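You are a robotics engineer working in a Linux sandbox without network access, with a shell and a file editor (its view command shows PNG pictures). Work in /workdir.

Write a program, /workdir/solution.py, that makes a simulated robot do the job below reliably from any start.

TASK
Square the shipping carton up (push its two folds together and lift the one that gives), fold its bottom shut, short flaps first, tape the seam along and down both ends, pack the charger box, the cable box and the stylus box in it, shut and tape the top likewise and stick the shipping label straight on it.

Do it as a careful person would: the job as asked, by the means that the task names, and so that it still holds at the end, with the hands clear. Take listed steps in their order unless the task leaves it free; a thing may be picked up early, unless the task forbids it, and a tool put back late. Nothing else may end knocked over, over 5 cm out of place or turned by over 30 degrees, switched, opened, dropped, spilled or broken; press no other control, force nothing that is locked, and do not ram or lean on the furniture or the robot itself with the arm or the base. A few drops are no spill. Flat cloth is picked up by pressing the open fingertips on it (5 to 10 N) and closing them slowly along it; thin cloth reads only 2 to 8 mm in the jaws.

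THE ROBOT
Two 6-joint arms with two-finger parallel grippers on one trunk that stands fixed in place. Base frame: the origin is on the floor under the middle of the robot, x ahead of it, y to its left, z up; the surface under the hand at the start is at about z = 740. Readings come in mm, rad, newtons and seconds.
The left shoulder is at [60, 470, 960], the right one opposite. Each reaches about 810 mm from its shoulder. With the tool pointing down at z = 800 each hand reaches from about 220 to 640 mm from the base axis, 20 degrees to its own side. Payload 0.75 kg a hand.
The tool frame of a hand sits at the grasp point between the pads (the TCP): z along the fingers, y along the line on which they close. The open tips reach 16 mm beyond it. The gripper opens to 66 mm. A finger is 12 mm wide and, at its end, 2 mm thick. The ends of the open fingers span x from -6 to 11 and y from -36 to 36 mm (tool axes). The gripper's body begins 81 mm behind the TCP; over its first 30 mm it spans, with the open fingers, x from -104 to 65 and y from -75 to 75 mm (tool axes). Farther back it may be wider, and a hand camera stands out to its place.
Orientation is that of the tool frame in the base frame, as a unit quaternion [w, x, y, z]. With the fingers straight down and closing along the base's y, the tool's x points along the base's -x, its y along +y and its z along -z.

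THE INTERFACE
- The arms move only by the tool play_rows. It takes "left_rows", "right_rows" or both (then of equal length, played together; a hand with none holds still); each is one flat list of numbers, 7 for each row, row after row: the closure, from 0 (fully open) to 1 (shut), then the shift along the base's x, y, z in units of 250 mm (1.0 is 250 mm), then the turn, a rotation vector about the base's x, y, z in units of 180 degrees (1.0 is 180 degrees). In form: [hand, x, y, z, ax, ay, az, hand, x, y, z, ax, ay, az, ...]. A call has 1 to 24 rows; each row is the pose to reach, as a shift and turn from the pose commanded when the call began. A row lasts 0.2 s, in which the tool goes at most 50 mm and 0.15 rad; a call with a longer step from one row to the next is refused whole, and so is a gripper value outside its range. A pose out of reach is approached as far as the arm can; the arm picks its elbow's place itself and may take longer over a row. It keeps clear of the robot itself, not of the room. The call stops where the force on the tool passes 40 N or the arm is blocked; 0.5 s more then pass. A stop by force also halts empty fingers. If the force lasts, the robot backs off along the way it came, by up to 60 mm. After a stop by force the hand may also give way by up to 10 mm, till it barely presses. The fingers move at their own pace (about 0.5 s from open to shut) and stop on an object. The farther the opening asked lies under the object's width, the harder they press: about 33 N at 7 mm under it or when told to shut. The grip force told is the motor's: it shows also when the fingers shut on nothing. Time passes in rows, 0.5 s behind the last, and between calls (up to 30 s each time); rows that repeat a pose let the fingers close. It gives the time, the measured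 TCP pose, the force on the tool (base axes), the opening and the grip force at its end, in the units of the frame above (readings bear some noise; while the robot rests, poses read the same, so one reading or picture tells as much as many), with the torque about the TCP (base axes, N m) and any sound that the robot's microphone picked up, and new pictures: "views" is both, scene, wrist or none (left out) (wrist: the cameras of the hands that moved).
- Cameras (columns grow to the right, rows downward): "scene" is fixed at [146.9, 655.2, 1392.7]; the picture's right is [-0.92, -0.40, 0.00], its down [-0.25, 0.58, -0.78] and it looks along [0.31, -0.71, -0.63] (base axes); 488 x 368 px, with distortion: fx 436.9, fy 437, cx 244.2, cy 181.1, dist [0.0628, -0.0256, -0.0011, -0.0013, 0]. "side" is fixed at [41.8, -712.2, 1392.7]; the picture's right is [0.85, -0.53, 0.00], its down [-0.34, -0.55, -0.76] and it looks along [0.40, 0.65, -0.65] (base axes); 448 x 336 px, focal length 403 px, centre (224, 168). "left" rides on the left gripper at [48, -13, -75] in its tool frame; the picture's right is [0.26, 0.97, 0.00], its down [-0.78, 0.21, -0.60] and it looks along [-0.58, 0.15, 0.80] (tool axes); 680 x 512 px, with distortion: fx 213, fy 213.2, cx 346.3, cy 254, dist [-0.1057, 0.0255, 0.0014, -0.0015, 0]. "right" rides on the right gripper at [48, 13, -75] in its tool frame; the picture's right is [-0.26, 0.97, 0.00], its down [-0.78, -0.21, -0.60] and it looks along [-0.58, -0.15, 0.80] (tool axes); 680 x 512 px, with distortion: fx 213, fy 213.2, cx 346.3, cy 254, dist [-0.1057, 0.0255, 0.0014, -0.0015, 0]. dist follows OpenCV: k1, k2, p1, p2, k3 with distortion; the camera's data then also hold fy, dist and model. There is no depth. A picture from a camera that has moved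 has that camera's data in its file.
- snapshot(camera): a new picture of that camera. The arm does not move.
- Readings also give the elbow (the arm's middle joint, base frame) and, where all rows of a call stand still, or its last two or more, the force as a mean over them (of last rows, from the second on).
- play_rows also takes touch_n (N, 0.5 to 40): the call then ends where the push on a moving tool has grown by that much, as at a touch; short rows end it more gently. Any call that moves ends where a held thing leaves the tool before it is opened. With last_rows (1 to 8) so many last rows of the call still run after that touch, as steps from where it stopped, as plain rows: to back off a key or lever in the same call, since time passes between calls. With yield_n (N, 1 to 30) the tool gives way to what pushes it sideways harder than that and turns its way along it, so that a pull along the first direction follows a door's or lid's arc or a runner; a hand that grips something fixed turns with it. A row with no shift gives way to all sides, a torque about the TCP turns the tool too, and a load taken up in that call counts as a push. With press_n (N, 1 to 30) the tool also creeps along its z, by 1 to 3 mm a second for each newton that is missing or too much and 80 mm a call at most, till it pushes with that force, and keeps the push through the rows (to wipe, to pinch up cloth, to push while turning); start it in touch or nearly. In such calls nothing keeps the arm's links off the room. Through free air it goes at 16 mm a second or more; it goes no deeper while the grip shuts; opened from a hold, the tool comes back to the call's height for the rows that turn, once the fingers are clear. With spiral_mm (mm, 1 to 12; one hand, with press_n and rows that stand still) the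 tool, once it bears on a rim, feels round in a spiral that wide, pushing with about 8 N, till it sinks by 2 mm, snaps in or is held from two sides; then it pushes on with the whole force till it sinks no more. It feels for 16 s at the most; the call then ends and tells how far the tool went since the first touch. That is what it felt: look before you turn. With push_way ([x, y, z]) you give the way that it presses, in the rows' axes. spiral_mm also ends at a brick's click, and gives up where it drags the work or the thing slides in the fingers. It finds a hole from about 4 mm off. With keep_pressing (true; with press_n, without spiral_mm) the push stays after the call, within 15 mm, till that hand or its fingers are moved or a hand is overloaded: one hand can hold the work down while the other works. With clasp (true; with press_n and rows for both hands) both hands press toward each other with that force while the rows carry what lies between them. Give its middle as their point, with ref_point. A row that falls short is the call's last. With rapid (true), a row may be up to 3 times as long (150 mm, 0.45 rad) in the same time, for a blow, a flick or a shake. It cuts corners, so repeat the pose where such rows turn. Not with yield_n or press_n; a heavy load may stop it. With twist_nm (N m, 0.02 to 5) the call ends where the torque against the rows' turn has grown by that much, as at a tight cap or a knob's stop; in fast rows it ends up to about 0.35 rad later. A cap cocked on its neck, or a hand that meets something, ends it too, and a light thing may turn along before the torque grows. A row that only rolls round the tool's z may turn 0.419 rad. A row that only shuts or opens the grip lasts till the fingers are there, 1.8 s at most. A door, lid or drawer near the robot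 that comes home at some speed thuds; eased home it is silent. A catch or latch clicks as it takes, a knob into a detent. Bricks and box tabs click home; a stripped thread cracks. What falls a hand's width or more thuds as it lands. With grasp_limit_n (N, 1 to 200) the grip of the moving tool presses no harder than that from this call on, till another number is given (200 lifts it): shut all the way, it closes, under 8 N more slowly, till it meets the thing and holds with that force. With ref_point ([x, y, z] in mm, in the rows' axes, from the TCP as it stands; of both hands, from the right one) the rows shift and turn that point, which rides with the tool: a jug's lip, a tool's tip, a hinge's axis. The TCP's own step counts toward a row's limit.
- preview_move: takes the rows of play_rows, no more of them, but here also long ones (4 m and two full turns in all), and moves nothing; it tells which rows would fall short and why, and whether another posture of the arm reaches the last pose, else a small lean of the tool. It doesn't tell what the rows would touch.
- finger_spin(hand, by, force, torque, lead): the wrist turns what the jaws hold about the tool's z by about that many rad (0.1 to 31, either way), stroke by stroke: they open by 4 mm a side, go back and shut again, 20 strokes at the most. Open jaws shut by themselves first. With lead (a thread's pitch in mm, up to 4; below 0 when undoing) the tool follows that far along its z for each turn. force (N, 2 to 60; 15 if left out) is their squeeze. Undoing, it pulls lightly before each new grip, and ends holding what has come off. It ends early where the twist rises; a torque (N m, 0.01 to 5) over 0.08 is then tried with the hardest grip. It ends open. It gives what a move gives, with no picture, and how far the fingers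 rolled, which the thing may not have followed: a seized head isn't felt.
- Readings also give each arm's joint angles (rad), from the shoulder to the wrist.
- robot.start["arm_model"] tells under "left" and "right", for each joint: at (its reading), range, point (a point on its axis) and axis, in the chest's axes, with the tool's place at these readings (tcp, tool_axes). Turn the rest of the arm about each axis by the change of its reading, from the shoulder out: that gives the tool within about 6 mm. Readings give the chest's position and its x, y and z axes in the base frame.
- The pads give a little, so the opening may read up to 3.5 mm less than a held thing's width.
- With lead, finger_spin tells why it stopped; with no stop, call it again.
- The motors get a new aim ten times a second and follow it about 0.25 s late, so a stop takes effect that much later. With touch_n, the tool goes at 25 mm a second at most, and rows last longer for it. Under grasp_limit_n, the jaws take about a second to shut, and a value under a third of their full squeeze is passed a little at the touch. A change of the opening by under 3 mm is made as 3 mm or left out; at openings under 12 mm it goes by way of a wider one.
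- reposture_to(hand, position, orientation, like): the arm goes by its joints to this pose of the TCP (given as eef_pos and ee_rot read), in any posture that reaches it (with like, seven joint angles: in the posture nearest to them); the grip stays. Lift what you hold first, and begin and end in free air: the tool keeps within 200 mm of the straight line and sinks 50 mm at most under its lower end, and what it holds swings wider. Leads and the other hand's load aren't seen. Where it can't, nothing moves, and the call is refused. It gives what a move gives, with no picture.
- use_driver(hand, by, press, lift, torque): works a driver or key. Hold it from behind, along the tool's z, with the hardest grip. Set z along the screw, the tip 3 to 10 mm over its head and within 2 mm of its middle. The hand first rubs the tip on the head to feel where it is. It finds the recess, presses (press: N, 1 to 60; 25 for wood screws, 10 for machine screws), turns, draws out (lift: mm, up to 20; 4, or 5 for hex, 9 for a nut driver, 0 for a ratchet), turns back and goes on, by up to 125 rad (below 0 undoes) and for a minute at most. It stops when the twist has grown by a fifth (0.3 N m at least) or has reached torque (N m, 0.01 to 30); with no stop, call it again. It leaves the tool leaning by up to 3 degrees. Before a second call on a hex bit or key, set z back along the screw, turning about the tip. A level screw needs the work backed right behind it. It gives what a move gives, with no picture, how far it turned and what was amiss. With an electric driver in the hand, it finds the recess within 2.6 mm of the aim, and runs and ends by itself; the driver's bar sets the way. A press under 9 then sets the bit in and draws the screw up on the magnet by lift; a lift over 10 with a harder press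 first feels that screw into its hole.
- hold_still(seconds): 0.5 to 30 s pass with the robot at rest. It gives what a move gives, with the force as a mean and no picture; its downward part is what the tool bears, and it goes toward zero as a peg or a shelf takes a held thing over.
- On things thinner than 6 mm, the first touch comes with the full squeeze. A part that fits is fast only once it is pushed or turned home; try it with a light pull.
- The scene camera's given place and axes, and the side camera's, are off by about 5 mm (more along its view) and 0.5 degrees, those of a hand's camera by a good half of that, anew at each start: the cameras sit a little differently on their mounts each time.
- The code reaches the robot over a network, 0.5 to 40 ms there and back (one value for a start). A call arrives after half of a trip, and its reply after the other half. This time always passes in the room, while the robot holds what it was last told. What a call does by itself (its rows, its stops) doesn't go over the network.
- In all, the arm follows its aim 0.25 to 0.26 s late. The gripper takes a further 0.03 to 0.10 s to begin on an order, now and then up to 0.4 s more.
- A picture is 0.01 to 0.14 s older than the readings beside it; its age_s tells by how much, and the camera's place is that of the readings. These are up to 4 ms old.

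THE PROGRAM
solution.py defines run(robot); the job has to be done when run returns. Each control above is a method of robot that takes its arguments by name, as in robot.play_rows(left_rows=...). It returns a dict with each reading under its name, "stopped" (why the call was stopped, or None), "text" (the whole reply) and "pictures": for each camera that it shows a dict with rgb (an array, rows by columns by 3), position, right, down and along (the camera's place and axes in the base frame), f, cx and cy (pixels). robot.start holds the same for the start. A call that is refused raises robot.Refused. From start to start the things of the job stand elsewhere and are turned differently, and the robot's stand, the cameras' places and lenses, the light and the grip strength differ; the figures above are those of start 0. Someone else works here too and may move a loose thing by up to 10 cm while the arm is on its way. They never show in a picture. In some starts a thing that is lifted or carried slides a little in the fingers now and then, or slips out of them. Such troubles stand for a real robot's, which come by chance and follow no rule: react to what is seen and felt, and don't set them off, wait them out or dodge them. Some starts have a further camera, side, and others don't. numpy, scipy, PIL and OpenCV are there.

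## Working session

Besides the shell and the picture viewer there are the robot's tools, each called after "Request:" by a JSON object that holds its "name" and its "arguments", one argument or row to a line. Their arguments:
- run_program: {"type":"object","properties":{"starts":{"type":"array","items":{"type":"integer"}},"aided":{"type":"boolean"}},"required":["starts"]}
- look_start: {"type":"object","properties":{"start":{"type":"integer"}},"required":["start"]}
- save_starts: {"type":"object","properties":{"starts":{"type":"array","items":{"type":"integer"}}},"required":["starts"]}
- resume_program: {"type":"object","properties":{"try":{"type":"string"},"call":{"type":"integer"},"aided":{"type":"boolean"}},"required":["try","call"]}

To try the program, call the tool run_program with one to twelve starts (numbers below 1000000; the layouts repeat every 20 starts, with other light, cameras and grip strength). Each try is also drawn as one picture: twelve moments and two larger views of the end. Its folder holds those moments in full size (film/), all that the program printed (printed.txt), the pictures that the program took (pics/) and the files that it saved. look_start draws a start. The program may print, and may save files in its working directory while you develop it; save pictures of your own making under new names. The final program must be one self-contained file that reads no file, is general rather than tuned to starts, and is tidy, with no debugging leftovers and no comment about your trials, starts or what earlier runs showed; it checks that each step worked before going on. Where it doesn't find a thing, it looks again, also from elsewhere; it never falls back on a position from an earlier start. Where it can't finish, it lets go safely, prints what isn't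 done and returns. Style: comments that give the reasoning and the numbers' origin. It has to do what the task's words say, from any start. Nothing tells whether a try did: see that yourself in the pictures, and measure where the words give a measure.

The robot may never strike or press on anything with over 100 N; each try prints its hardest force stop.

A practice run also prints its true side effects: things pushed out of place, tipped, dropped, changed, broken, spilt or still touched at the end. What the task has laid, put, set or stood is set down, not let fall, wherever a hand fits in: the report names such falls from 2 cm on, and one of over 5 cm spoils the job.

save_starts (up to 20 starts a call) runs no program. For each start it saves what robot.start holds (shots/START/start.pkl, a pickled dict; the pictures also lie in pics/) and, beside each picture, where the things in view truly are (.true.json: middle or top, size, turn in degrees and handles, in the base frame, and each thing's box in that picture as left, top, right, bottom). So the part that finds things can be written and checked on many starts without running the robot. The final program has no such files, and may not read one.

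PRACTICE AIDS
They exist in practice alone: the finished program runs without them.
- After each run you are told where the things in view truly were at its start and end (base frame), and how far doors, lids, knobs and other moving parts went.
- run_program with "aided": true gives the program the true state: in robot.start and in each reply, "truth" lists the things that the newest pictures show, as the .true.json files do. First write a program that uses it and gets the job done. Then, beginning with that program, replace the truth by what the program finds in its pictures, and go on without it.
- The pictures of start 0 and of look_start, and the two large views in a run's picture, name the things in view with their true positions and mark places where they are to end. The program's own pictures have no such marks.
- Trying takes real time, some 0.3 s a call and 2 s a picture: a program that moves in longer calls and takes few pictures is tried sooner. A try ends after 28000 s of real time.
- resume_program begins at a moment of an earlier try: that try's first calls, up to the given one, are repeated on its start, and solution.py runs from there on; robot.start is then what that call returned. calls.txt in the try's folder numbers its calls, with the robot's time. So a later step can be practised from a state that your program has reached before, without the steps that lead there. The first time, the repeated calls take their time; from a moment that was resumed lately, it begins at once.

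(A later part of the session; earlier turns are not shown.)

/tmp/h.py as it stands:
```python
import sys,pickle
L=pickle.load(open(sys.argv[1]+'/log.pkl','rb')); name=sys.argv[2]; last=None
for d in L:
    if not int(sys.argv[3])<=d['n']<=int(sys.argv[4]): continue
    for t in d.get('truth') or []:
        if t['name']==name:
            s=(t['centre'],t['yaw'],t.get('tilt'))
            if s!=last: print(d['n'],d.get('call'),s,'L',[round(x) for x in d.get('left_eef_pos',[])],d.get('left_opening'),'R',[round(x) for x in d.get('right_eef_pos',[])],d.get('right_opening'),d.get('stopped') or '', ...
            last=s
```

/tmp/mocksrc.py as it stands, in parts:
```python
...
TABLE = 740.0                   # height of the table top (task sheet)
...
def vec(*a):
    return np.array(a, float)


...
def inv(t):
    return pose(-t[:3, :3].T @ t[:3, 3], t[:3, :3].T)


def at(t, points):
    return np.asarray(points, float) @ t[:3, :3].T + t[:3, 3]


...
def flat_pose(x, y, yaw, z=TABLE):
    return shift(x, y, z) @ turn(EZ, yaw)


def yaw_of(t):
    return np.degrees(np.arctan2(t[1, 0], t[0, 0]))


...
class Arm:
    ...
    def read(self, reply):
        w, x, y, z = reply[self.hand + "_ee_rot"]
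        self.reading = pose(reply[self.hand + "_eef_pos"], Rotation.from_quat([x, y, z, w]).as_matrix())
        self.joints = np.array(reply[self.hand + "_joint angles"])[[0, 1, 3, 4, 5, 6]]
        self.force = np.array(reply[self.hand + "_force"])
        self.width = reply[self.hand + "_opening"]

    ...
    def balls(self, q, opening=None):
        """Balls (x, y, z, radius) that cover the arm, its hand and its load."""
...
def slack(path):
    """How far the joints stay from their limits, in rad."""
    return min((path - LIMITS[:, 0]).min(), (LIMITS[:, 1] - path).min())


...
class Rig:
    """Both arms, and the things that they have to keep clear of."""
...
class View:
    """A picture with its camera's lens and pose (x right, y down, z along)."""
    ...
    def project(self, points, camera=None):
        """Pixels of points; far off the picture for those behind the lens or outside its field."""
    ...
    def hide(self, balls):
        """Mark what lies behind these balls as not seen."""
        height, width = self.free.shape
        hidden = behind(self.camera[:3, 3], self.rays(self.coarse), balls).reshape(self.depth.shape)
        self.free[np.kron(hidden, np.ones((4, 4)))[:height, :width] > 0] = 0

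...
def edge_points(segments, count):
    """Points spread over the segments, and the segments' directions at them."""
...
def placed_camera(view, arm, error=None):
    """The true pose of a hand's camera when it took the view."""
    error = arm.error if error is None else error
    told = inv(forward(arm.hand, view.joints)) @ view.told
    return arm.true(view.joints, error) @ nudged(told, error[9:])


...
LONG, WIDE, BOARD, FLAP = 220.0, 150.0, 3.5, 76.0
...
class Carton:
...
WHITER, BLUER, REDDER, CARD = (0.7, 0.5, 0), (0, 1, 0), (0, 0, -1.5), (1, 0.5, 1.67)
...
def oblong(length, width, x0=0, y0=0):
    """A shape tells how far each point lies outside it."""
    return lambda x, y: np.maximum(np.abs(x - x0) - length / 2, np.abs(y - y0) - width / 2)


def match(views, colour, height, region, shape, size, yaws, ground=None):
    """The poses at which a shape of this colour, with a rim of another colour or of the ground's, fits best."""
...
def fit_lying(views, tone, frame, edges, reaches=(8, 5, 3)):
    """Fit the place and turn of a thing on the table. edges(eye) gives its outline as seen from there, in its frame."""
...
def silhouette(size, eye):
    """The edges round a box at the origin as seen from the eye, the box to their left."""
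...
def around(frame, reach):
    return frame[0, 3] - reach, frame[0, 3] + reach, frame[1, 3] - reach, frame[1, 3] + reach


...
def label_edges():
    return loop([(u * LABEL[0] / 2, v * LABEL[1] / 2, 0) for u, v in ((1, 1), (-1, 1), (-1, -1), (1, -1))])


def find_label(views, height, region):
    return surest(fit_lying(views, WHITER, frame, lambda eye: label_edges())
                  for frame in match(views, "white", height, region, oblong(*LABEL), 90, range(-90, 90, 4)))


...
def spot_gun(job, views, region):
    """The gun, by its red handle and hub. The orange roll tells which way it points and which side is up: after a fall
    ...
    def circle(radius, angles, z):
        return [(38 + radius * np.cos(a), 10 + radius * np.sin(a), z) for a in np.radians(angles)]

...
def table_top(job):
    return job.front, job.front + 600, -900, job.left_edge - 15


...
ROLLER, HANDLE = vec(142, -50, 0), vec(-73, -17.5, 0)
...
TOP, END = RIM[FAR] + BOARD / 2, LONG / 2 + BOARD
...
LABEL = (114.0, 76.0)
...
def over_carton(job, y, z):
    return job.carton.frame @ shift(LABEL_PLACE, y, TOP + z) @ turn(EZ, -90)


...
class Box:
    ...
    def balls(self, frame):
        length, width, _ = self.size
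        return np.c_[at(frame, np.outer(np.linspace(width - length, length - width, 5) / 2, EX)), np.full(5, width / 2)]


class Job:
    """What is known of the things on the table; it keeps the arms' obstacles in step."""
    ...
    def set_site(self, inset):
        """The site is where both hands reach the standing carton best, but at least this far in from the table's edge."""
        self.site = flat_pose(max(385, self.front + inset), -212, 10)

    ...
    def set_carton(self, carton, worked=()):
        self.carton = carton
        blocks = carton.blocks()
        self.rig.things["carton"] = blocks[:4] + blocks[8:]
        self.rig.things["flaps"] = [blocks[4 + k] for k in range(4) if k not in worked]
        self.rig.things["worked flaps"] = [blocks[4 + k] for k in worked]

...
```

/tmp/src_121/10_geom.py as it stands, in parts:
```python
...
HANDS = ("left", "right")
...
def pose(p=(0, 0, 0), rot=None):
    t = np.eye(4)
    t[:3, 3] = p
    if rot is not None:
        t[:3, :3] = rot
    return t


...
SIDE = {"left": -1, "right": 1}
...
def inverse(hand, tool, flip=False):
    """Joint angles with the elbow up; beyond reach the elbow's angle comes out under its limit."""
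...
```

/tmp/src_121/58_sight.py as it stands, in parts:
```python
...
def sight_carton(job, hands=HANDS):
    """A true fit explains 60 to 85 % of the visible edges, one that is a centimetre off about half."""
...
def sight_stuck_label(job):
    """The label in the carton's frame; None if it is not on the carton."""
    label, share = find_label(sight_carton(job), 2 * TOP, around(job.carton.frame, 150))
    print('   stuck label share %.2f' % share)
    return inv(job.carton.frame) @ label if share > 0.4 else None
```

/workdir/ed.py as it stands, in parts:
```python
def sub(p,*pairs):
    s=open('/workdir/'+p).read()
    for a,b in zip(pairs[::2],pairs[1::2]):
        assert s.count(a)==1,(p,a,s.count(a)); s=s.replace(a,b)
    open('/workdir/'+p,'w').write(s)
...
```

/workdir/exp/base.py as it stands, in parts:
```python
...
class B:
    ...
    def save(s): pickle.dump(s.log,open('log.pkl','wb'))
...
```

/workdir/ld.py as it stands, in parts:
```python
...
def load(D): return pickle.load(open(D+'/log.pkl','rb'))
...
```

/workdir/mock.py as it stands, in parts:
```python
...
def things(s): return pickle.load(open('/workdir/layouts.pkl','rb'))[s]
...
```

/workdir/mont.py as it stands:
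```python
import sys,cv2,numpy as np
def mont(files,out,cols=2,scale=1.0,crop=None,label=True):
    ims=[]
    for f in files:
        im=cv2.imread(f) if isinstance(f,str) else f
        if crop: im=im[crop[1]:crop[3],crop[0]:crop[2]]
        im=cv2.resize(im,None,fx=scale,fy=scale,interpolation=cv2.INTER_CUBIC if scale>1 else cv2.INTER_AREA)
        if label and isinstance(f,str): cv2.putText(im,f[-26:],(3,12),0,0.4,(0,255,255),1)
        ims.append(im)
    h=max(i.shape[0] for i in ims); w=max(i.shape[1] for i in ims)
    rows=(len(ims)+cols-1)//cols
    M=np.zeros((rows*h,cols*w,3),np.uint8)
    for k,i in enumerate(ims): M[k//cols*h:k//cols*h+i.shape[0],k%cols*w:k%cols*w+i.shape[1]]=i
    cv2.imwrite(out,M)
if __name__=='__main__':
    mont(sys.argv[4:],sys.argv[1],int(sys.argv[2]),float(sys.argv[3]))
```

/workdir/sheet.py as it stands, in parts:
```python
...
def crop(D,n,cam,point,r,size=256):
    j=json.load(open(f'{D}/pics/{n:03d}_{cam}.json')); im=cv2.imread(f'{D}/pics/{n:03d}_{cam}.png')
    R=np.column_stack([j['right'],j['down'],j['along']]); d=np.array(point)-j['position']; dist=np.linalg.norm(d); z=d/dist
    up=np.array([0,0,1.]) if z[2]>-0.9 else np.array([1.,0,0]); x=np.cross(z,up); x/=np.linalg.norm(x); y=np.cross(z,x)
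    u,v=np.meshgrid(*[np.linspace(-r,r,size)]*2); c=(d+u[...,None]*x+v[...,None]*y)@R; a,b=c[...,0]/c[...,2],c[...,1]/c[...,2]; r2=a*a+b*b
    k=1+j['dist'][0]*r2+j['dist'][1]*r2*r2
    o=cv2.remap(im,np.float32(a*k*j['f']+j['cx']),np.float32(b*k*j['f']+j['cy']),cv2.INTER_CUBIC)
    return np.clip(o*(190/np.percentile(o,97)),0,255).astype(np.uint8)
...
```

```bash
cd /workdir; ls runs/122_start501/pics | grep -E '^9(6[0-9])_' ; cat exp/h.py | head -80; cat mock.py | head -70; ls runs/122_start501
```

```text
960_scene.json
960_scene.png
961_side.json
961_side.png
964_left.json
964_left.png
965_right.json
965_right.png
966_scene.json
966_scene.png
967_side.json
967_side.png

import pickle,sys,json,time
np.set_printoptions(precision=1,suppress=True,linewidth=200)
class Rec:
    def __init__(s,robot): s.robot=robot; s.start=robot.start; s.log=[]; s.n=0; s.truth={}; s.upd(robot.start); s.Refused=robot.Refused
    def upd(s,r):
        for t in r.get('truth') or []:
            o=s.truth.get(t['name'])
            if o and RIG and t['name'] in('shipping carton','red tape gun','shipping label','label feeder','leaflet',*BOXES) and np.linalg.norm(np.subtract(t['centre'],o['centre']))>15 and abs(t['centre'][2]-o['centre'][2])<3 and 'right_eef_pos' in r and min(r['left_opening'],r['right_opening'])>-1 and min(np.linalg.norm(np.subtract(r[h+'_eef_pos'],t['centre'])) for h in HANDS)>(0 if t['name']!='shipping carton' else 0) and t['foot_top_z'][0]<745+75*('label' in t['name']): print('  #%d SLID'%s.n,t['name'],o['centre'],o['yaw'],'->',t['centre'],t['yaw'],'since',o['n'])
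            s.truth[t['name']]=dict(t,n=s.n)
    def __getattr__(s,k):
        def f(**a):
            r=getattr(s.robot,k)(**a); s.n+=1; s.upd(r); d=dict(r); d.pop('pictures',None); d['n']=s.n; d['call']=k
            if RIG: d['err']={h:RIG[0].arms[h].error.copy() for h in HANDS}
            s.log.append(d)
            if r.get('stopped'): print('  #%d STOP'%s.n,r['stopped'])
            for l in r['text'].split('\n'):
                if ('reach' in l or not l.startswith(('t:','heard','left','right','chest','truth','stopped','stops so far'))) and l.strip() and k!='snapshot': print('  #%d'%s.n,l[:200])
            return r
        return f
RIG=[]
def DOWN(*p): return aim(p,-EZ,EY)
def st(tag=''):
    g=RIG[0]; T=g.robot.truth; o='#%d %s'%(g.robot.n,tag)
    for h in HANDS:
        a=g.arms[h]; e=offset(a.goal,a.tool); o+=f" {h[0]}{a.tool[:3,3].round().astype(int)} e{e[:3].round().astype(int)} F{a.force.round().astype(int)} w{a.width:.0f}"
    c=T.get('shipping carton'); P='shipping carton '
    w=lambda n: '%d'%T[P+n]['now']+('' if T[P+n]['n']==g.robot.n else '?') if P+n in T else '-'
    if c: o+=f" C {np.array(c['centre']).astype(int)} y{c['yaw']:.0f} t{c['tilt']}{'' if c['n']==g.robot.n else '?'} wall {w('left wall')},{w('right wall')}"+''.join(' '+e[0]+':'+','.join(w(s+' '+e+' flap') for s in('left','right','front','back')) for e in('bottom','top'))
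    print(o)
def snap(*cams):
    for c in cams or ('scene',): RIG[0].robot.snapshot(camera=c)
def save(**k):
    g=RIG[0]; pickle.dump(dict(k,arms={h:dict(vars(g.arms[h])) for h in HANDS},things=g.things,fixed=g.fixed,n=g.robot.n+BASE[0],truth=g.robot.truth),open('state_%d.pkl'%(g.robot.n+BASE[0]),'wb')); print('saved at',g.robot.n+BASE[0])
BASE=[0]
def run(robot):
    R=Rec(robot); R.start=dict(R.start,pictures=R.start.get('pictures') or {}); g=Rig(R); RIG.append(g); so=sys.stdout; sys.stdout=open('out.txt','w'); S={}
    if STATE:
        S=pickle.loads(STATE); g.things=S['things']; g.fixed=S.get('fixed',g.fixed); BASE[0]=S['n']
        for k,t in S['truth'].items(): R.truth.setdefault(k,dict(t,n=-1))
        for h in HANDS:
            vars(g.arms[h]).update(S['arms'][h])
            if 'trim' in S['arms'][h]: del g.arms[h].trim; g.arms[h].sent=g.arms[h].command(g.arms[h].q)
    try: main(g,S)
    except Exception:
        import traceback; traceback.print_exc(file=sys.stdout); print('EXC',file=so)
    finally: sys.stdout.close(); sys.stdout=so; pickle.dump(R.log,open('log.pkl','wb'))
def tpose(name):
    t=RIG[0].robot.truth[name]; return flat_pose(t['centre'][0],t['centre'][1],t['yaw'],t['centre'][2])
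def direction(heading,dip): return (turn(EZ,heading)@turn(EY,dip))[:3,0]
def sr(tag=''):
    g=RIG[0]; a=g.arms['right']; e=offset(a.goal,a.tool); print(f"#{g.robot.n} {tag} r{a.tool[:3,3].round().astype(int)} e{e[:3].round().astype(int)} {np.degrees(e[3:]).round()} F{a.force.round().astype(int)} w{a.width:.1f}")
def flat_now():
    return tpose('shipping carton')@turn(EZ,90)@shift(0,-75,-2)
NAMES={NEAR:'front',FAR:'back',LEFT:'left',RIGHT:'right'}
def true_carton(guess,flipped=False,back=1):
    "fit the carton to the truth of the newest reply"
    R=RIG[0].robot; T={k[16:]:t for k,t in R.truth.items() if k.startswith('shipping carton') and t['n']>R.n-back}
    names={NEAR:'back',FAR:'front',LEFT:'left',RIGHT:'right'} if flipped else NAMES; ends=('top','bottom') if flipped else('bottom','top')
    c=Carton(guess.frame,guess.skew); c.flaps=guess.flaps.copy(); pts=[]
    for k,n in names.items():
        w='' if n=='front' else n+' wall'
        if w in T:
            pts.append((k,None,T[w]['centre']))
            if w: c.skew=(90-T[w]['now'] if n=='back' else T[w]['now']-90)*(-1 if flipped else 1)
        for e in(0,1):
            f='%s %s flap'%(n,ends[e])
            if f in T: c.flaps[e,k]=T[f]['now']; pts.append((k,e,T[f]['centre']))
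    def res(d):
        c.frame=nudged(guess.frame,d)
        return np.concatenate([(c.wall(k) if e is None else c.flap(k,e)@shift(0,0,38))[:3,3]-p for k,e,p in pts]+[d[3:]*3])
    fit=optimize.least_squares(res,np.zeros(6)); r=res(fit.x); c.misfit=np.abs(r).max()
    return c
def cs(c,tag='',flipped=False,back=1):
    g=RIG[0]; c=true_carton(c,flipped,back); o='#%d %s'%(g.robot.n,tag)
    for h in HANDS:
        a=g.arms[h]; e=offset(a.goal,a.tool); o+=f" {h[0]} e{e[:3].round().astype(int)} F{a.force.round().astype(int)}"
    print(o,'C',c.frame[:3,3].round().astype(int),np.degrees(rotvec(c.frame)).round().astype(int),'skew %.0f'%c.skew,c.flaps.round().astype(int).tolist(),'mf%.0f'%c.misfit); return c
def true_gun():
    t=RIG[0].robot.truth['red tape gun']; c=np.array(t['centre'],float); h=np.array(t['handles'][0],float); d=unit(c-h)
"offline kinematic dry run: python3 mock.py [layouts]"
import glob,pickle,json,sys,time,io,contextlib,traceback
src=''.join(open(f).read() for f in sorted(glob.glob('/workdir/src/*.py')))
src=src.replace('if before > 360:','if True:').replace('if 4 < before - apart() < 10:','if True:').replace('arm.width < 12','False')
open('/tmp/mocksrc.py','w').write(src); exec(compile(src,'/tmp/mocksrc.py','exec'))
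np.set_printoptions(precision=1,suppress=True,linewidth=200)
def things(s): return pickle.load(open('/workdir/layouts.pkl','rb'))[s]
class Bot:
    n=0; Refused=KeyError
    def hold_still(s,**k): pass
def send(self,commands,rest=0,**o):
    self.robot.n+=1
    for h in commands:
        a=self.arms[h]; a.joints=a.q; a.reading=forward(h,a.q); a.width=a.opening
        r=self.room(h,a.q,('carton','flaps','worked flaps','table','gun','label','feeder',*BOXES))
        if r<WORST[0]: B=a.balls(a.q)[:-2]; WORST[:]=r,h,['%s:%d'%(f.name,f.lineno) for f in traceback.extract_stack() if f.name[0]!='<'][:-4][-3:]+[n for n,b in self.things.items() if b and abs(clearance(B,b)-r)<.01]
    self.reply={'stopped':None,'heard':'rip snap'}; return True
def reposture(self,h,q):
    a=self.arms[h]; a.joints=a.q=q; a.reading=forward(h,q); return True
Rig.send=send; Rig.reposture=reposture; Rig.settle=lambda *a,**k:None
WORST=[99]
nop=lambda *a,**k:None
st=cs=watch_gun=watch_label=look_round=look=record=nop
def sight_gun(job): return True
def fit_held_label(v,p): return np.eye(4),1
def sight_stuck_label(job):
    sight_carton(job); return None if 'label' in job.rig.things else inv(job.carton.frame)@over_carton(job,0,0)
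def tp(T,n): t=T[n]; return flat_pose(t['centre'][0],t['centre'][1],t['yaw'],t['centre'][2])
def sight_box(*a): return True
def find_box(job,box): job.put_inside(box)
shade=nop
def sight_flat(job): park(job.rig,'left'); gaze(job.rig,'right',job.flat[:3,3],(0,20),(80,),330,(0,180))
def sight_carton(job,hands=HANDS): carton_views(job,hands); job.doubts=[]
def tape_gaps(job,v):
    if not job.carton.taped: job.m=0
    if job.m==1: job.m=2; return vec(50,60)
    return vec(*([-50,60],0,[-50,-60],[])[job.m])
_ls=lay_strip
def lay_strip(job,m): _ls(job,m or os.environ.get("LOW")); job.m+=1
def sight_hold(job):
    l=LEAN-8*job.carton.turned+DL; set_hold(job,inv(raised(np.eye(4),90,l))@turn(EY,90,(150,0,-29)))
def sight_label_end(*a): return True
def sight_label(job):
    gaze(job.rig,'left',job.label[:3,3],(-20,-50),(65,),170,(0,180,90,-90))
import os; DL=float(os.environ.get("DL",0))
EDGES=[(249,444),(189,348),(198,396),(288,390),(198,396),(243,387),(291,300),(198,300),(186,393),(177,342),(249,348),(174,396),(243,339),(200,350),(192,495),(177,345),(294,300),(294,291),(291,396),(189,393)]
def setup(s):
    T=things(s); R=Bot(); R.start=pickle.load(open(f'/workdir/shots/{s}/start.pkl','rb')); g=Rig(R); job=Job(g)
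    F=tp(T,'shipping carton')@turn(EZ,90)@shift(0,-74,0); F[2,3]=TABLE; job.lay_flat(F)
    for b in job.boxes.values(): job.put(b,tp(T,b.name))
    job.put_gun(tp(T,'red tape gun')@shift(0,2,0)); job.gun_place=job.gun; job.put_label(tp(T,'shipping label')@turn(EZ,90))
    F=tp(T,'leaflet'); F[2,3]=TABLE; job.put_leaflet(F)
    job.front,job.left_edge=EDGES[s]
    for h in HANDS: park(g,h)
    return job
if __name__=='__main__':
  for s in map(int,sys.argv[1:]) if sys.argv[1:] else range(20):
    out=io.StringIO(); t=time.time(); msg='ok'; name='setup'; W=[]
    with contextlib.redirect_stdout(out):
        try:
            job=setup(s)
            for name,f in STEPS[1:]:
                WORST[:]=[99]; print('==',name); f(job)
                if WORST[0]<8: W.append('%s %.0f %s %s'%(name,*WORST))
        except Exception as e: msg='%s: %r in %s'%(name,e,[f.name for f in traceback.extract_tb(e.__traceback__)][1:]); traceback.print_exc(file=sys.stdout)
    open('/tmp/mock%d.txt'%s,'w').write(out.getvalue())
    print(s,'%.0fs'%(time.time()-t),msg,W,flush=True)
def why(g,hand,run,ignore=()):
    a=g.arms[hand]; P=[run[0]]+densify({hand:run},25,.15)[hand]; out=[]
    for flip in (False,True):
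calls.txt
film
film.png
pics
printed.txt
solution.py
```

```bash
cd /workdir; cat > /tmp/off.py <<'E'
import glob,pickle,json,sys,time,io,contextlib,os
src=''.join(open(f).read() for f in sorted(glob.glob('/workdir/src/*.py')))
exec(compile(src,'src','exec'))
np.set_printoptions(precision=1,suppress=True,linewidth=200)
from PIL import Image
def V(run,n):
    f=glob.glob('/workdir/runs/%s/pics/%03d_*.png'%(run,n))[0]
    v=View(dict(json.load(open(f[:-4]+'.json')),rgb=np.array(Image.open(f).convert('RGB')))); v.name=f[:-4].split('_')[-1]; v.told=v.camera; return v
E
cat > /tmp/t2.py <<'E'
exec(open('/tmp/off.py').read())
vs=[V('122_start501',n) for n in range(964,968)]
c=flat_pose(419,-212,10,TABLE+TOP)
for reach in (150,110):
    for f in match(vs,"white",2*TOP,around(c,reach),oblong(*LABEL),90,range(-90,90,4)):
        l,s=fit_lying(vs,WHITER,f,lambda eye:label_edges()); print(reach,(inv(c)@l)[:3,3],yaw_of(inv(c)@l),s)
print(WIDE,LONG)
E
python3 /tmp/t2.py; python3 mont.py v/a.png 2 0.8 runs/122_start501/pics/96[4-7]_*.png
```

```text
150 [129.7 -57.2  52.2] 29.749498280449714 0.15789473684210525
150 [150.3  67.   52.2] 1.4685550825332727 0.20300751879699247
150.0 220.0
```

View /workdir/v/a.png

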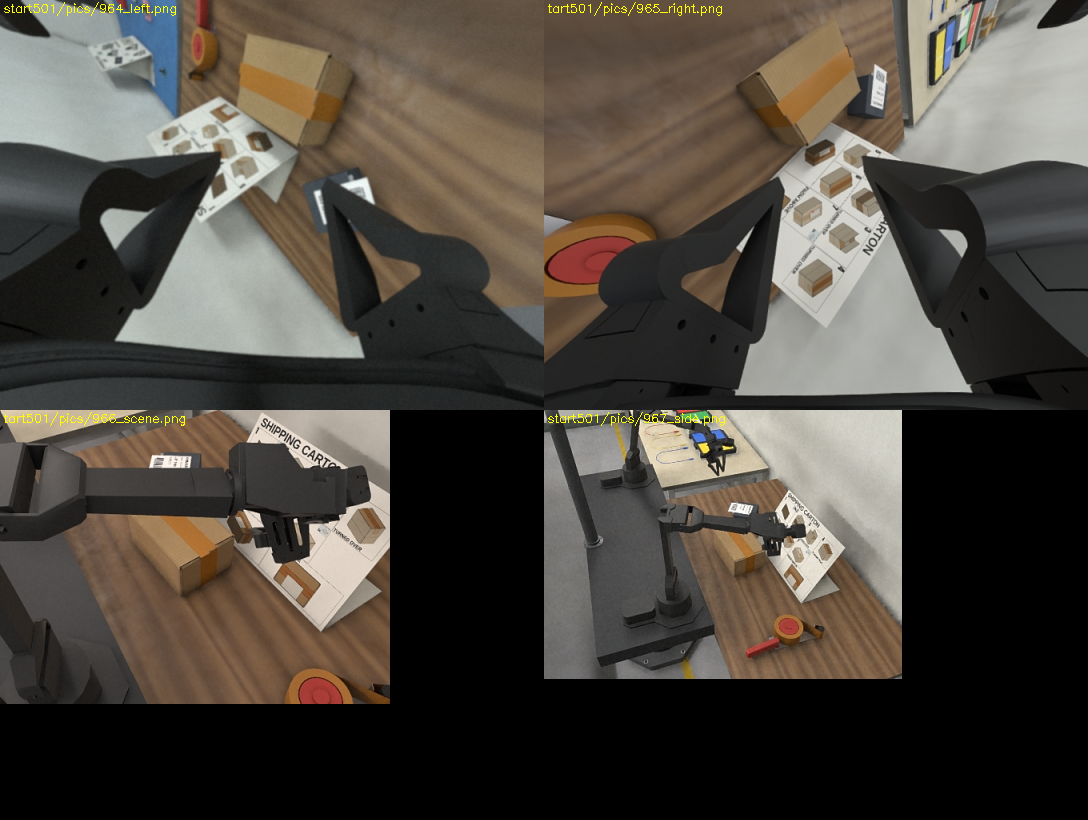

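```bash
cd /workdir; cat > /tmp/e1.py <<'E'
from ed import sub
sub('src/58_sight.py','''    """The label in the carton's frame; None if it is not on the carton."""
    label, share = find_label(sight_carton(job), 2 * TOP, around(job.carton.frame, 150))
    print('   stuck label share %.2f' % share)
    return inv(job.carton.frame) @ label if share > 0.4 else None
''','''    """The label in the carton's frame; None if it is not on the carton. The leaflet behind that is white too."""
    label, share = find_label(sight_carton(job), 2 * TOP, around(over_carton(job, 0, 0), 110))
    print('   stuck label share %.2f' % share)
    if share < 0.4:
        return None
    label = inv(job.carton.frame) @ label
    return label if np.all(np.abs(label[:2, 3]) < (WIDE / 2, LONG / 2)) else None
''')
E
python3 /tmp/e1.py 2>&1 || PYTHONPATH=/workdir python3 /tmp/e1.py
cat >> /tmp/off.py <<'E'
class Bot:
    n=0; Refused=KeyError
def JOB(run,layout):
    S=pickle.load(open(sorted(glob.glob('/workdir/runs/%s/state_*.pkl'%run))[-1],'rb'))
    R=Bot(); R.start=pickle.load(open(f'/workdir/shots/{layout}/start.pkl','rb')); g=Rig(R); job=Job(g)
    g.things=S['things']; g.fixed=S['fixed']
    for h in HANDS: vars(g.arms[h]).update(S['arms'][h])
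    vars(job).update(S['job'])
    for n,b in S['boxes'].items(): vars(job.boxes[n]).update(b)
    return job
def MOUNT(h):
    s=SIDE[h]; u,_,v=np.linalg.svd(np.column_stack([(0.26*s,0.97,0),(-0.78,0.21*s,-0.60),(-0.58,0.15*s,0.80)])); return pose((48,-13*s,-75),u@v)
def CV(job,run,n):
    v=V(run,n); g=job.rig
    if v.name in HANDS:
        a=g.arms[v.name]; tool=v.told@inv(MOUNT(v.name))
        qs=[inverse(v.name,tool,f) for f in (False,True)]; v.joints=min(qs,key=lambda q:abs(q[3])+5*(slack(q)<0))
        v.camera=placed_camera(v,a); v.hide(a.balls(v.joints,66))
    else: v.camera=g.fixed[v.name]
    return v
E
grep -n "SIDE\b" src/10_geom.py | head -3
python3 mont.py v/a.png 3 0.7 runs/122_start519/pics/{526,528,530,600,602,604}_right.png runs/122_start519/pics/{542,543}_*.png
```

```text
116:SIDE = {"left": -1, "right": 1}
131:    return vec(60, -470 * SIDE[hand], 960)
142:    s, top = SIDE[hand], shoulder(hand)
```

View /workdir/v/a.png

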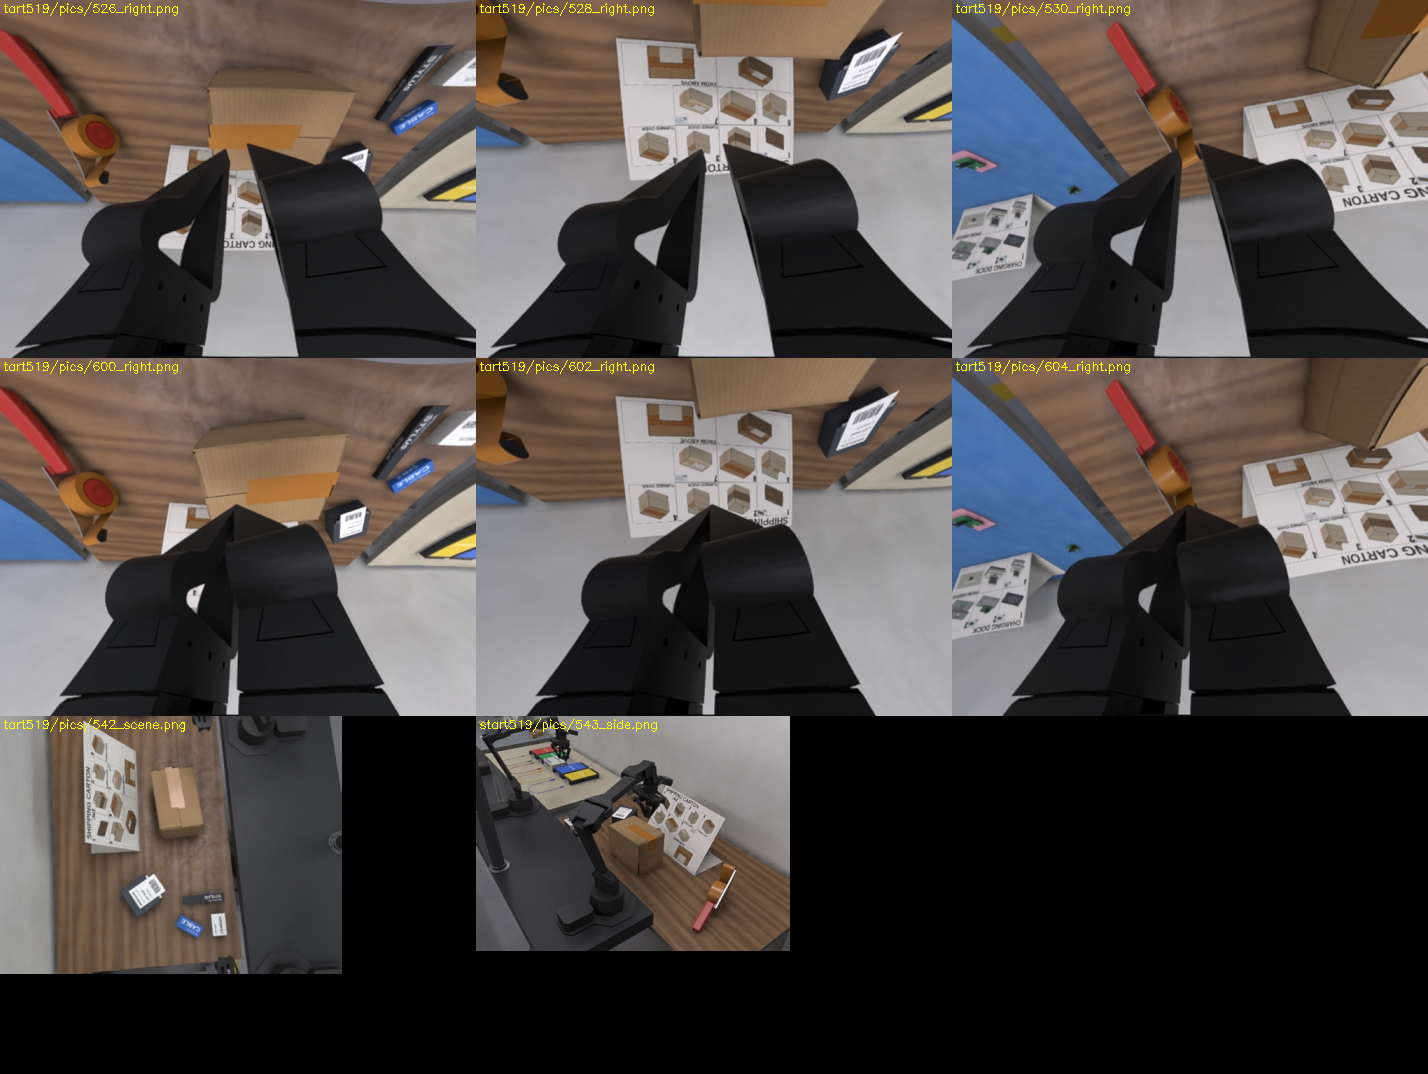

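```bash
cd /workdir; sed -i 's/s=SIDE\[h\]; u/s=-SIDE[h]; u/' /tmp/off.py
cat > /tmp/t3.py <<'E'
exec(open('/tmp/off.py').read())
job=JOB('124_start519',19); print(job.gun_place[:3,3],yaw_of(job.gun_place),job.front)
run='122_start519'
vs=[CV(job,run,n) for n in (526,528,530,534,537,539,542,543) if glob.glob('runs/%s/pics/%d_*.png'%(run,n))]
print([v.name for v in vs])
job.set_site(98); c=Carton(flat_pose(385,-212,10,TABLE+TOP),0); c.flaps[0]=90; c.flaps[1]=0
job.rig.things.pop('carton')
print(spot_gun(job,vs,table_top(job)))
for h in (15,30,43,60,80):
    print(h,[(b[:3,3].round(),round(yaw_of(b))) for b in match(vs,"red",h,table_top(job),oblong(125,23),80,range(0,180,4))])
ims=[]
for v,box in ((vs[0],(0,20,220,300)),(vs[2],(180,10,400,290)),(vs[-1],(290,190,400,330))):
    ims.append(np.array(Image.fromarray(v.rgb).crop(box).resize((660,840),Image.BICUBIC)))
Image.fromarray(np.hstack(ims)).save('v/a.png')
E
python3 /tmp/t3.py; ls runs/122_start519/pics | grep -E '^53._.*png'
```

```text
[ 478.2 -618.8  769. ] -10.972303293994411 189.0
['right', 'right', 'right', 'left', 'left', 'left', 'scene', 'side']
   gun share 0.47
True
15 [(array([ 348., -687.,  755.]), 12), (array([ 711., -420.,  755.]), 88), (array([255., 117., 755.]), 88)]
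30 [(array([ 354., -687.,  770.]), 20), (array([ 705., -417.,  770.]), 84), (array([ 459., -633.,  770.]), 0)]
43 [(array([ 354., -684.,  783.]), 20), (array([ 702., -417.,  783.]), 84), (array([588., 156., 783.]), 120)]
60 [(array([ 354., -678.,  800.]), 20), (array([ 699., -417.,  800.]), 84), (array([ 558., -408.,  800.]), 88)]
80 [(array([ 357., -678.,  820.]), 8), (array([ 705., -111.,  820.]), 88), (array([ 564., -408.,  820.]), 88)]
530_right.png
534_left.png
537_left.png
539_left.png
```

View /workdir/v/a.png

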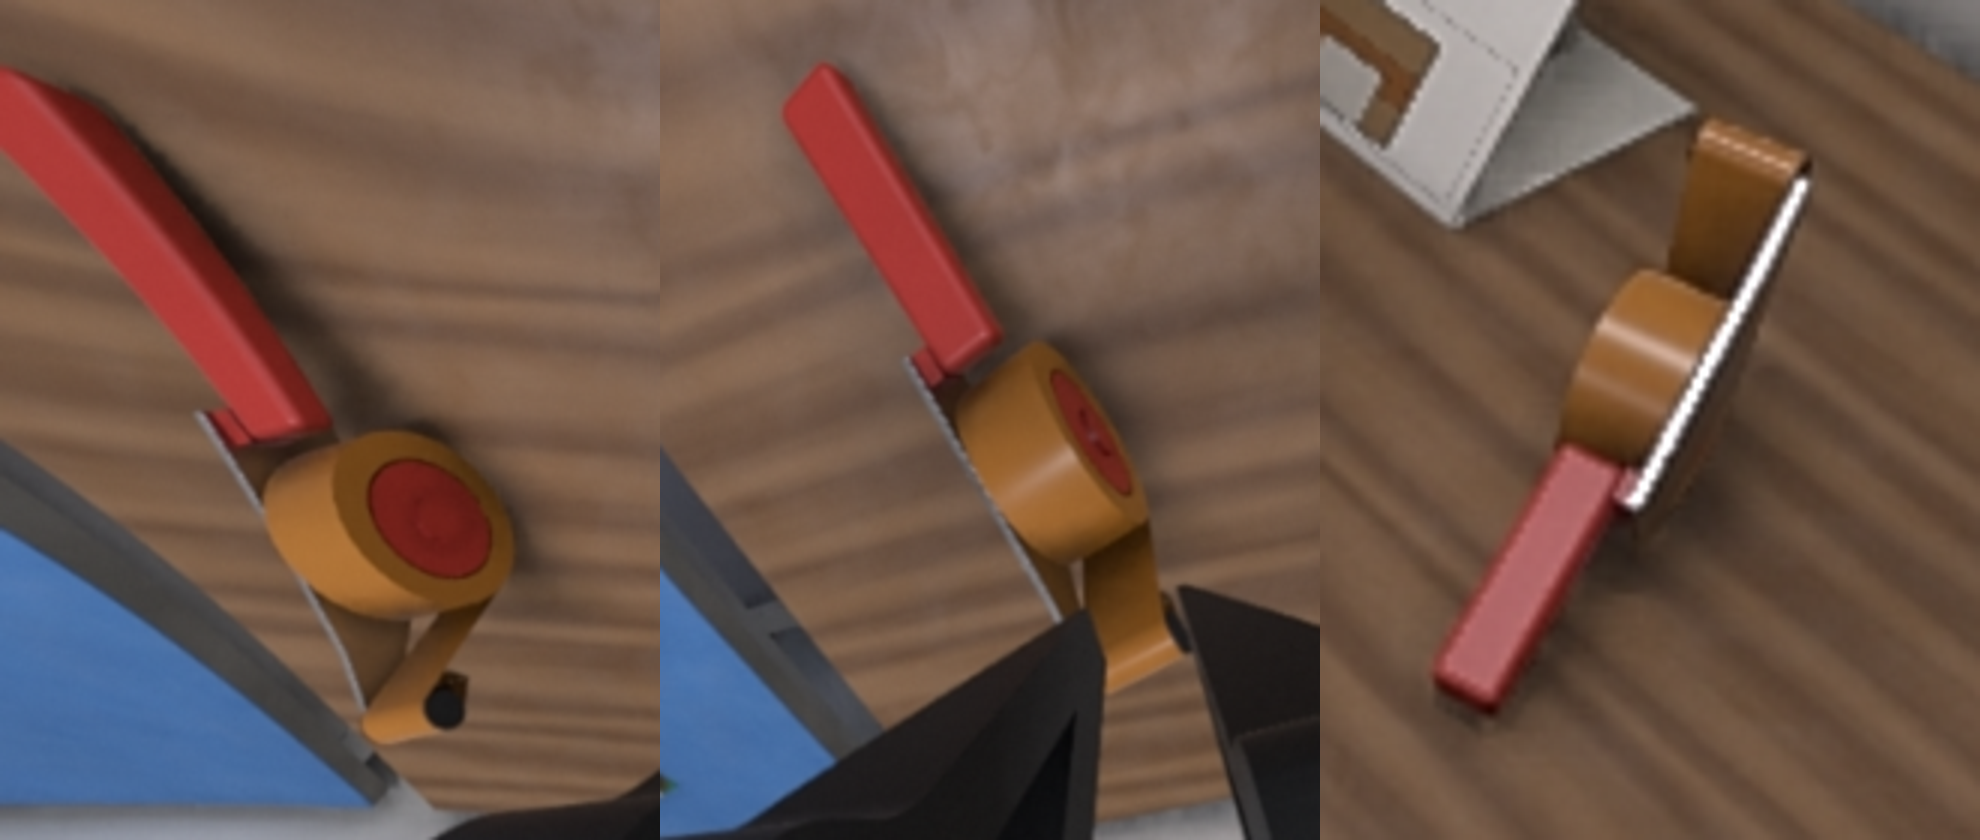

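```bash
cd /workdir; cat > /tmp/t3.py <<'E'
s=open('/tmp/off.py').read().replace("exec(compile(src,","src=src.replace('        return foot @ rest, weight * share','        print(bar[:2,3].round(),round(yaw_of(bar)),rest[2,3],round(share,2),[round(float(o.mean()),2) if len(o) else None for o in orange])\\n        return foot @ rest, weight * share')\nexec(compile(src,")
exec(s)
job=JOB('124_start519',19)
run='122_start519'
vs=[CV(job,run,n) for n in (526,528,530,534,537,539,542,543)]
c=Carton(flat_pose(385,-212,10,TABLE+TOP),0); c.flaps[0]=90; c.flaps[1]=0; c.frame[2,3]+=75; job.set_carton(c)
print(spot_gun(job,vs,table_top(job))); g=job.gun; print(g)
ims=[]
for v,box in ((vs[0],(0,20,220,300)),(vs[2],(180,10,400,290)),(vs[-1],(290,190,400,330))):
    im=np.array(Image.fromarray(v.rgb).crop(box).resize((660,840),Image.BICUBIC)); k=660/(box[2]-box[0])
    m=vec(-90.5,-17.5,0); e=at(inv(g),v.camera[:3,3])
    P=np.vstack([edge_points([x+m for x in silhouette((125,21,28),e-m)],12)[0]]+[[(38+r*np.cos(a),10+r*np.sin(a),z) for a in np.radians(range(0,360,10))] for r,z in((37,26),(52,26))]+[[(38+52*np.cos(a),10+52*np.sin(a),5) for a in np.radians(range(-130,-29,10))]]+[ROLLER[None]+(0,0,26)])
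    for p in v.project(at(g,P)): cv2.circle(im,tuple(((p+.5-box[:2])*k).astype(int).tolist()),3,(0,255,0),-1)
    ims.append(im)
Image.fromarray(np.hstack(ims)).resize((1400,594)).save('v/a.png')
E
python3 /tmp/t3.py
```

```text
[ 354. -684.] 20 29.0 0.17 [0.74, 0.6, 0.47, None, 0.53, None, 0.01, 0.29]
[ 354. -684.] 20 21.0 0.29 [1.0, None, 0.29, None, None, None, None, 0.01]
[ 354. -684.] 20 49.0 0.62 [1.0, None, 0.96, None, None, None, None, 0.79]
[ 354. -684.] 20 46.0 0.25 [0.97, None, 0.82, None, None, None, None, 0.82]
[ 354. -684.] -160 29.0 0.1 [None, None, 0.0, 0.0, 0.0, None, None, 0.0]
[ 354. -684.] -160 21.0 0.29 [None, None, None, 0.0, 0.0, 0.0, None, 0.0]
[ 354. -684.] -160 49.0 0.18 [None, None, 0.0, 0.0, 0.0, None, None, 0.0]
[ 354. -684.] -160 46.0 0.11 [None, None, 0.0, 0.0, 0.0, None, None, 0.01]
[ 702. -417.] 84 29.0 0.0 [None, None, None, None, None, None, 0.0, None]
[ 702. -417.] 84 21.0 0.06 [None, None, None, None, None, None, 0.01, None]
[ 702. -417.] 84 49.0 0.13 [None, None, None, None, 0.0, None, 0.0, None]
[ 702. -417.] 84 46.0 0.18 [None, None, None, None, None, None, 0.0, None]
[ 702. -417.] -96 29.0 0.0 [None, 0.02, 0.0, None, None, None, 0.01, 0.05]
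[ 702. -417.] -96 21.0 0.1 [0.03, 0.01, 0.0, None, None, None, 0.01, 0.75]
[ 702. -417.] -96 49.0 0.0 [None, 0.03, 0.0, None, None, None, 0.0, 0.02]
[ 702. -417.] -96 46.0 0.1 [None, 0.03, 0.0, None, None, None, 0.0, 0.01]
[588. 156.] 120 29.0 0.0 [None, 0.0, None, None, 0.01, 0.0, 0.0, 0.0]
[588. 156.] 120 21.0 0.0 [None, 0.0, None, None, 0.0, None, 0.01, 0.0]
[588. 156.] 120 49.0 0.0 [None, 0.0, None, None, 0.01, None, 0.01, 0.0]
[588. 156.] 120 46.0 0.0 [None, 0.0, None, None, 0.01, None, 0.01, 0.0]
[588. 156.] -60 29.0 0.0 [None, 0.01, None, None, 0.02, None, 0.01, 0.0]
[588. 156.] -60 21.0 0.0 [None, 0.01, None, None, 0.02, None, 0.0, None]
[588. 156.] -60 49.0 0.0 [None, 0.01, None, None, None, None, 0.0, 0.0]
[588. 156.] -60 46.0 0.0 [None, 0.01, None, None, None, None, 0.0, 0.0]
   gun share 0.49
True
[[   0.9    0.3   -0.3  435.3]
 [   0.3    0.1    1.  -663.8]
 [   0.4   -0.9    0.   789. ]
 [   0.     0.     0.     1. ]]
```

View /workdir/v/a.png

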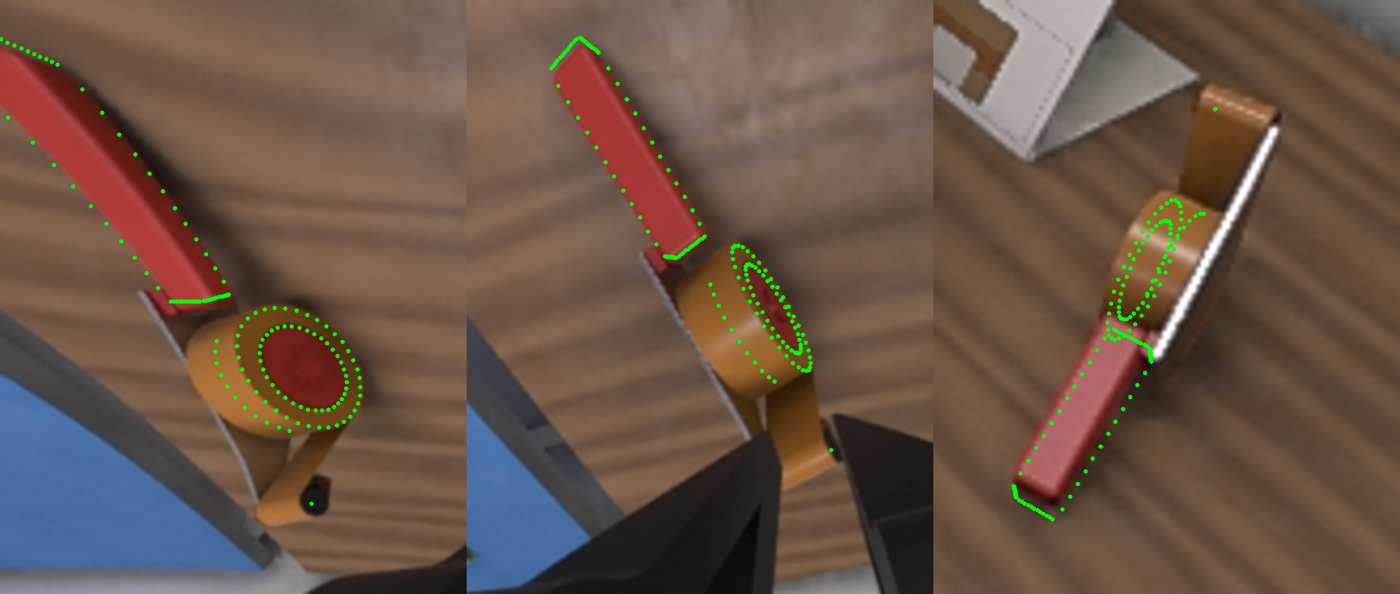

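```bash
cd /workdir; cat runs/122_start519/printed.txt; ls runs/122_start519/pics | grep png | awk -F_ '$1>440' | tr '\n' ' ' | sed 's/.png//g' | cut -c1-2500; cat runs/122_start519/pics/526_right.json; sed -n 100,139p src/40_calibrate.py
```

```text
Trouble with taping the bottom: a move was stopped (stopped in row 1 (right hand): the held thing left the tool; the commanded pose is now the measured one).
Trouble with taping the bottom: a move was stopped (stopped in row 5 (right hand): the held thing left the tool; the commanded pose is now the measured one).
Trouble with taping the bottom: the tape gun is not found.
Trouble with taping the bottom: the tape gun is not found.
Trouble with taping the bottom: the tape gun is not found.
Trouble with taping the bottom: the tape gun is not found.
Trouble with taping the bottom: the tape gun is not found.
Not done: taping the bottom, turning it over, opening the top, packing, folding the top shut, taping the top, labelling.
1000_right 1002_right 1004_left 1007_left 1009_left 1012_scene 1013_side 1018_left 1019_right 1020_scene 1021_side 1022_left 1023_right 1024_scene 1025_side 1028_right 1030_right 1032_right 1036_left 1038_left 1040_left 1043_scene 1044_side 1046_right 1048_right 1050_right 1053_left 1055_left 1057_left 1059_scene 1060_side 1062_right 1064_right 1066_right 1068_left 1071_left 1073_left 1076_scene 1077_side 444_right 446_right 448_right 453_left 455_left 457_left 460_scene 461_side 466_right 468_right 477_right 479_left 480_right 481_scene 482_side 491_right 493_right 495_right 498_right 503_right 505_right 526_right 528_right 530_right 534_left 537_left 539_left 542_scene 543_side 546_left 547_right 548_scene 549_side 552_left 553_right 554_scene 555_side 574_left 575_right 576_scene 577_side 593_left 594_right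 595_scene 596_side 600_right 602_right 604_right 608_left 610_left 612_left 615_scene 616_side 623_right 625_right 627_right 631_left 633_left 635_left 638_scene 639_side 647_right 649_right 651_right 655_left 657_left 659_left 662_scene 663_side 671_right 673_right 675_right 679_left 681_left 683_left 686_scene 687_side 689_right 691_right 693_right 696_left 698_left 700_left 702_scene 703_side 713_right 715_right 717_right 721_left 723_left 725_left 728_scene 729_side 731_right 733_right 735_right 738_left 740_left 742_left 744_scene 745_side 747_right 749_right 751_right 753_left 756_left 758_left 761_scene 762_side 772_right 774_right 776_right 780_left 782_left 784_left 787_scene 788_side 790_right 792_right 794_right 797_left 799_left 801_left 803_scene 804_side 806_right 808_right 810_right 812_left 815_left 817_left 820_scene 821_side 826_left 827_right 828_scene 829_side 830_left 831_right 832_scene 833_side 836_right 838_right 840_right 844_left 846_left 848_left 851_scene 852_side 854_right 856_right 858_right 861_left 863_left 865_left 867_scene 868_side 870_right 872_right 874_right 876_left 879_left 881_left 884_scene 885_side 890_left 891_right 892_scene 893_side 894_left 895_right 896_scene 897_side 900_right 902_right 904_right 908_left 910_left 912_left 915_scene 916_side 918_right 920_right 922_right 925_left 927_left 929_left 931_scene 932_side 934_right 936_right 938_right 940_left 943_left 945_left 948_scene 949_side 954_left 955_right 956_scene 957_side 958_left 959_right 960_scene 961_side 964_right 966_right 968_right 972_left 974_left 976_left 979_scene 980_side 982_right 984_right 986_right 989_left 991_left 993_left 995_sc
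{"position": [255.6, -276.5, 1144.2], "right": [-0.0373, 0.9957, 0.0842], "down": [0.6838, -0.036, 0.7288], "along": [0.7287, 0.0847, -0.6796], "f": 213.0, "cx": 346.3, "cy": 254.0, "fy": 213.2, "dist": [-0.1057, 0.0255, 0.0014, -0.0015, 0], "model": "radial", "age_s": 0.047}    rig.travel(hand, vec(0.35, -0.35, 1.75, 0, 1.65, 0.35))


def calibrate(rig):
    """Look at the flat carton from many postures. Gives its pose and the views."""
    views, sightings, flat = [], [], None
    rig.travel("right", aim((330, -270, 1090), (0.1, 0, -1), EY))
    park(rig, "left")
    for hand in ("right", "left"):
        arm = rig.arms[hand]
        if flat is None:
            flat = find_flat(look(rig, hand))
        choice = viewpoints(rig, hand, flat[:3, 3], (220, 420), (0, 60), 1500)
        visited, count = [], 0
        while count < 7 and len(visited) < 14 and choice:
            # Postures that differ most tell the joints' errors apart best.
            q = max(choice, key=lambda q: min((np.linalg.norm((q - v) * (2, 2, 2, 1, 1, 0.5)) for v in visited),
                                              default=-np.abs(q - arm.q).sum()))
            visited.append(q)
            rig.travel(hand, q)
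            views.append(look(rig, hand))
            views[-1].shade(rig.things["robot"])
            sighting = locate_camera(views[-1], flat, 3 if count >= 2 else 9)
            if sighting is not None:
                count += 1
                sightings.append((views[-1],) + sighting)
                flat = adjust(rig, sightings, flat)
        park(rig, hand)
        if count < 4:
            raise Failed("the flat carton does not show clearly")
    for name in rig.fixed:
        views.append(look(rig, name))
        views[-1].shade(rig.things["robot"])
        sighting = locate_camera(views[-1], flat, 1.5, 2)
        print('   fixed',name,None if sighting is None else offset(rig.fixed[name],flat @ sighting[0])*(1,1,1,57,57,57))
        if sighting is not None:
            views[-1].camera = rig.fixed[name] = flat @ sighting[0]
    for view in views[:-len(rig.fixed)]:
        view.camera = placed_camera(view, rig.arms[view.name])
    return flat, views
```

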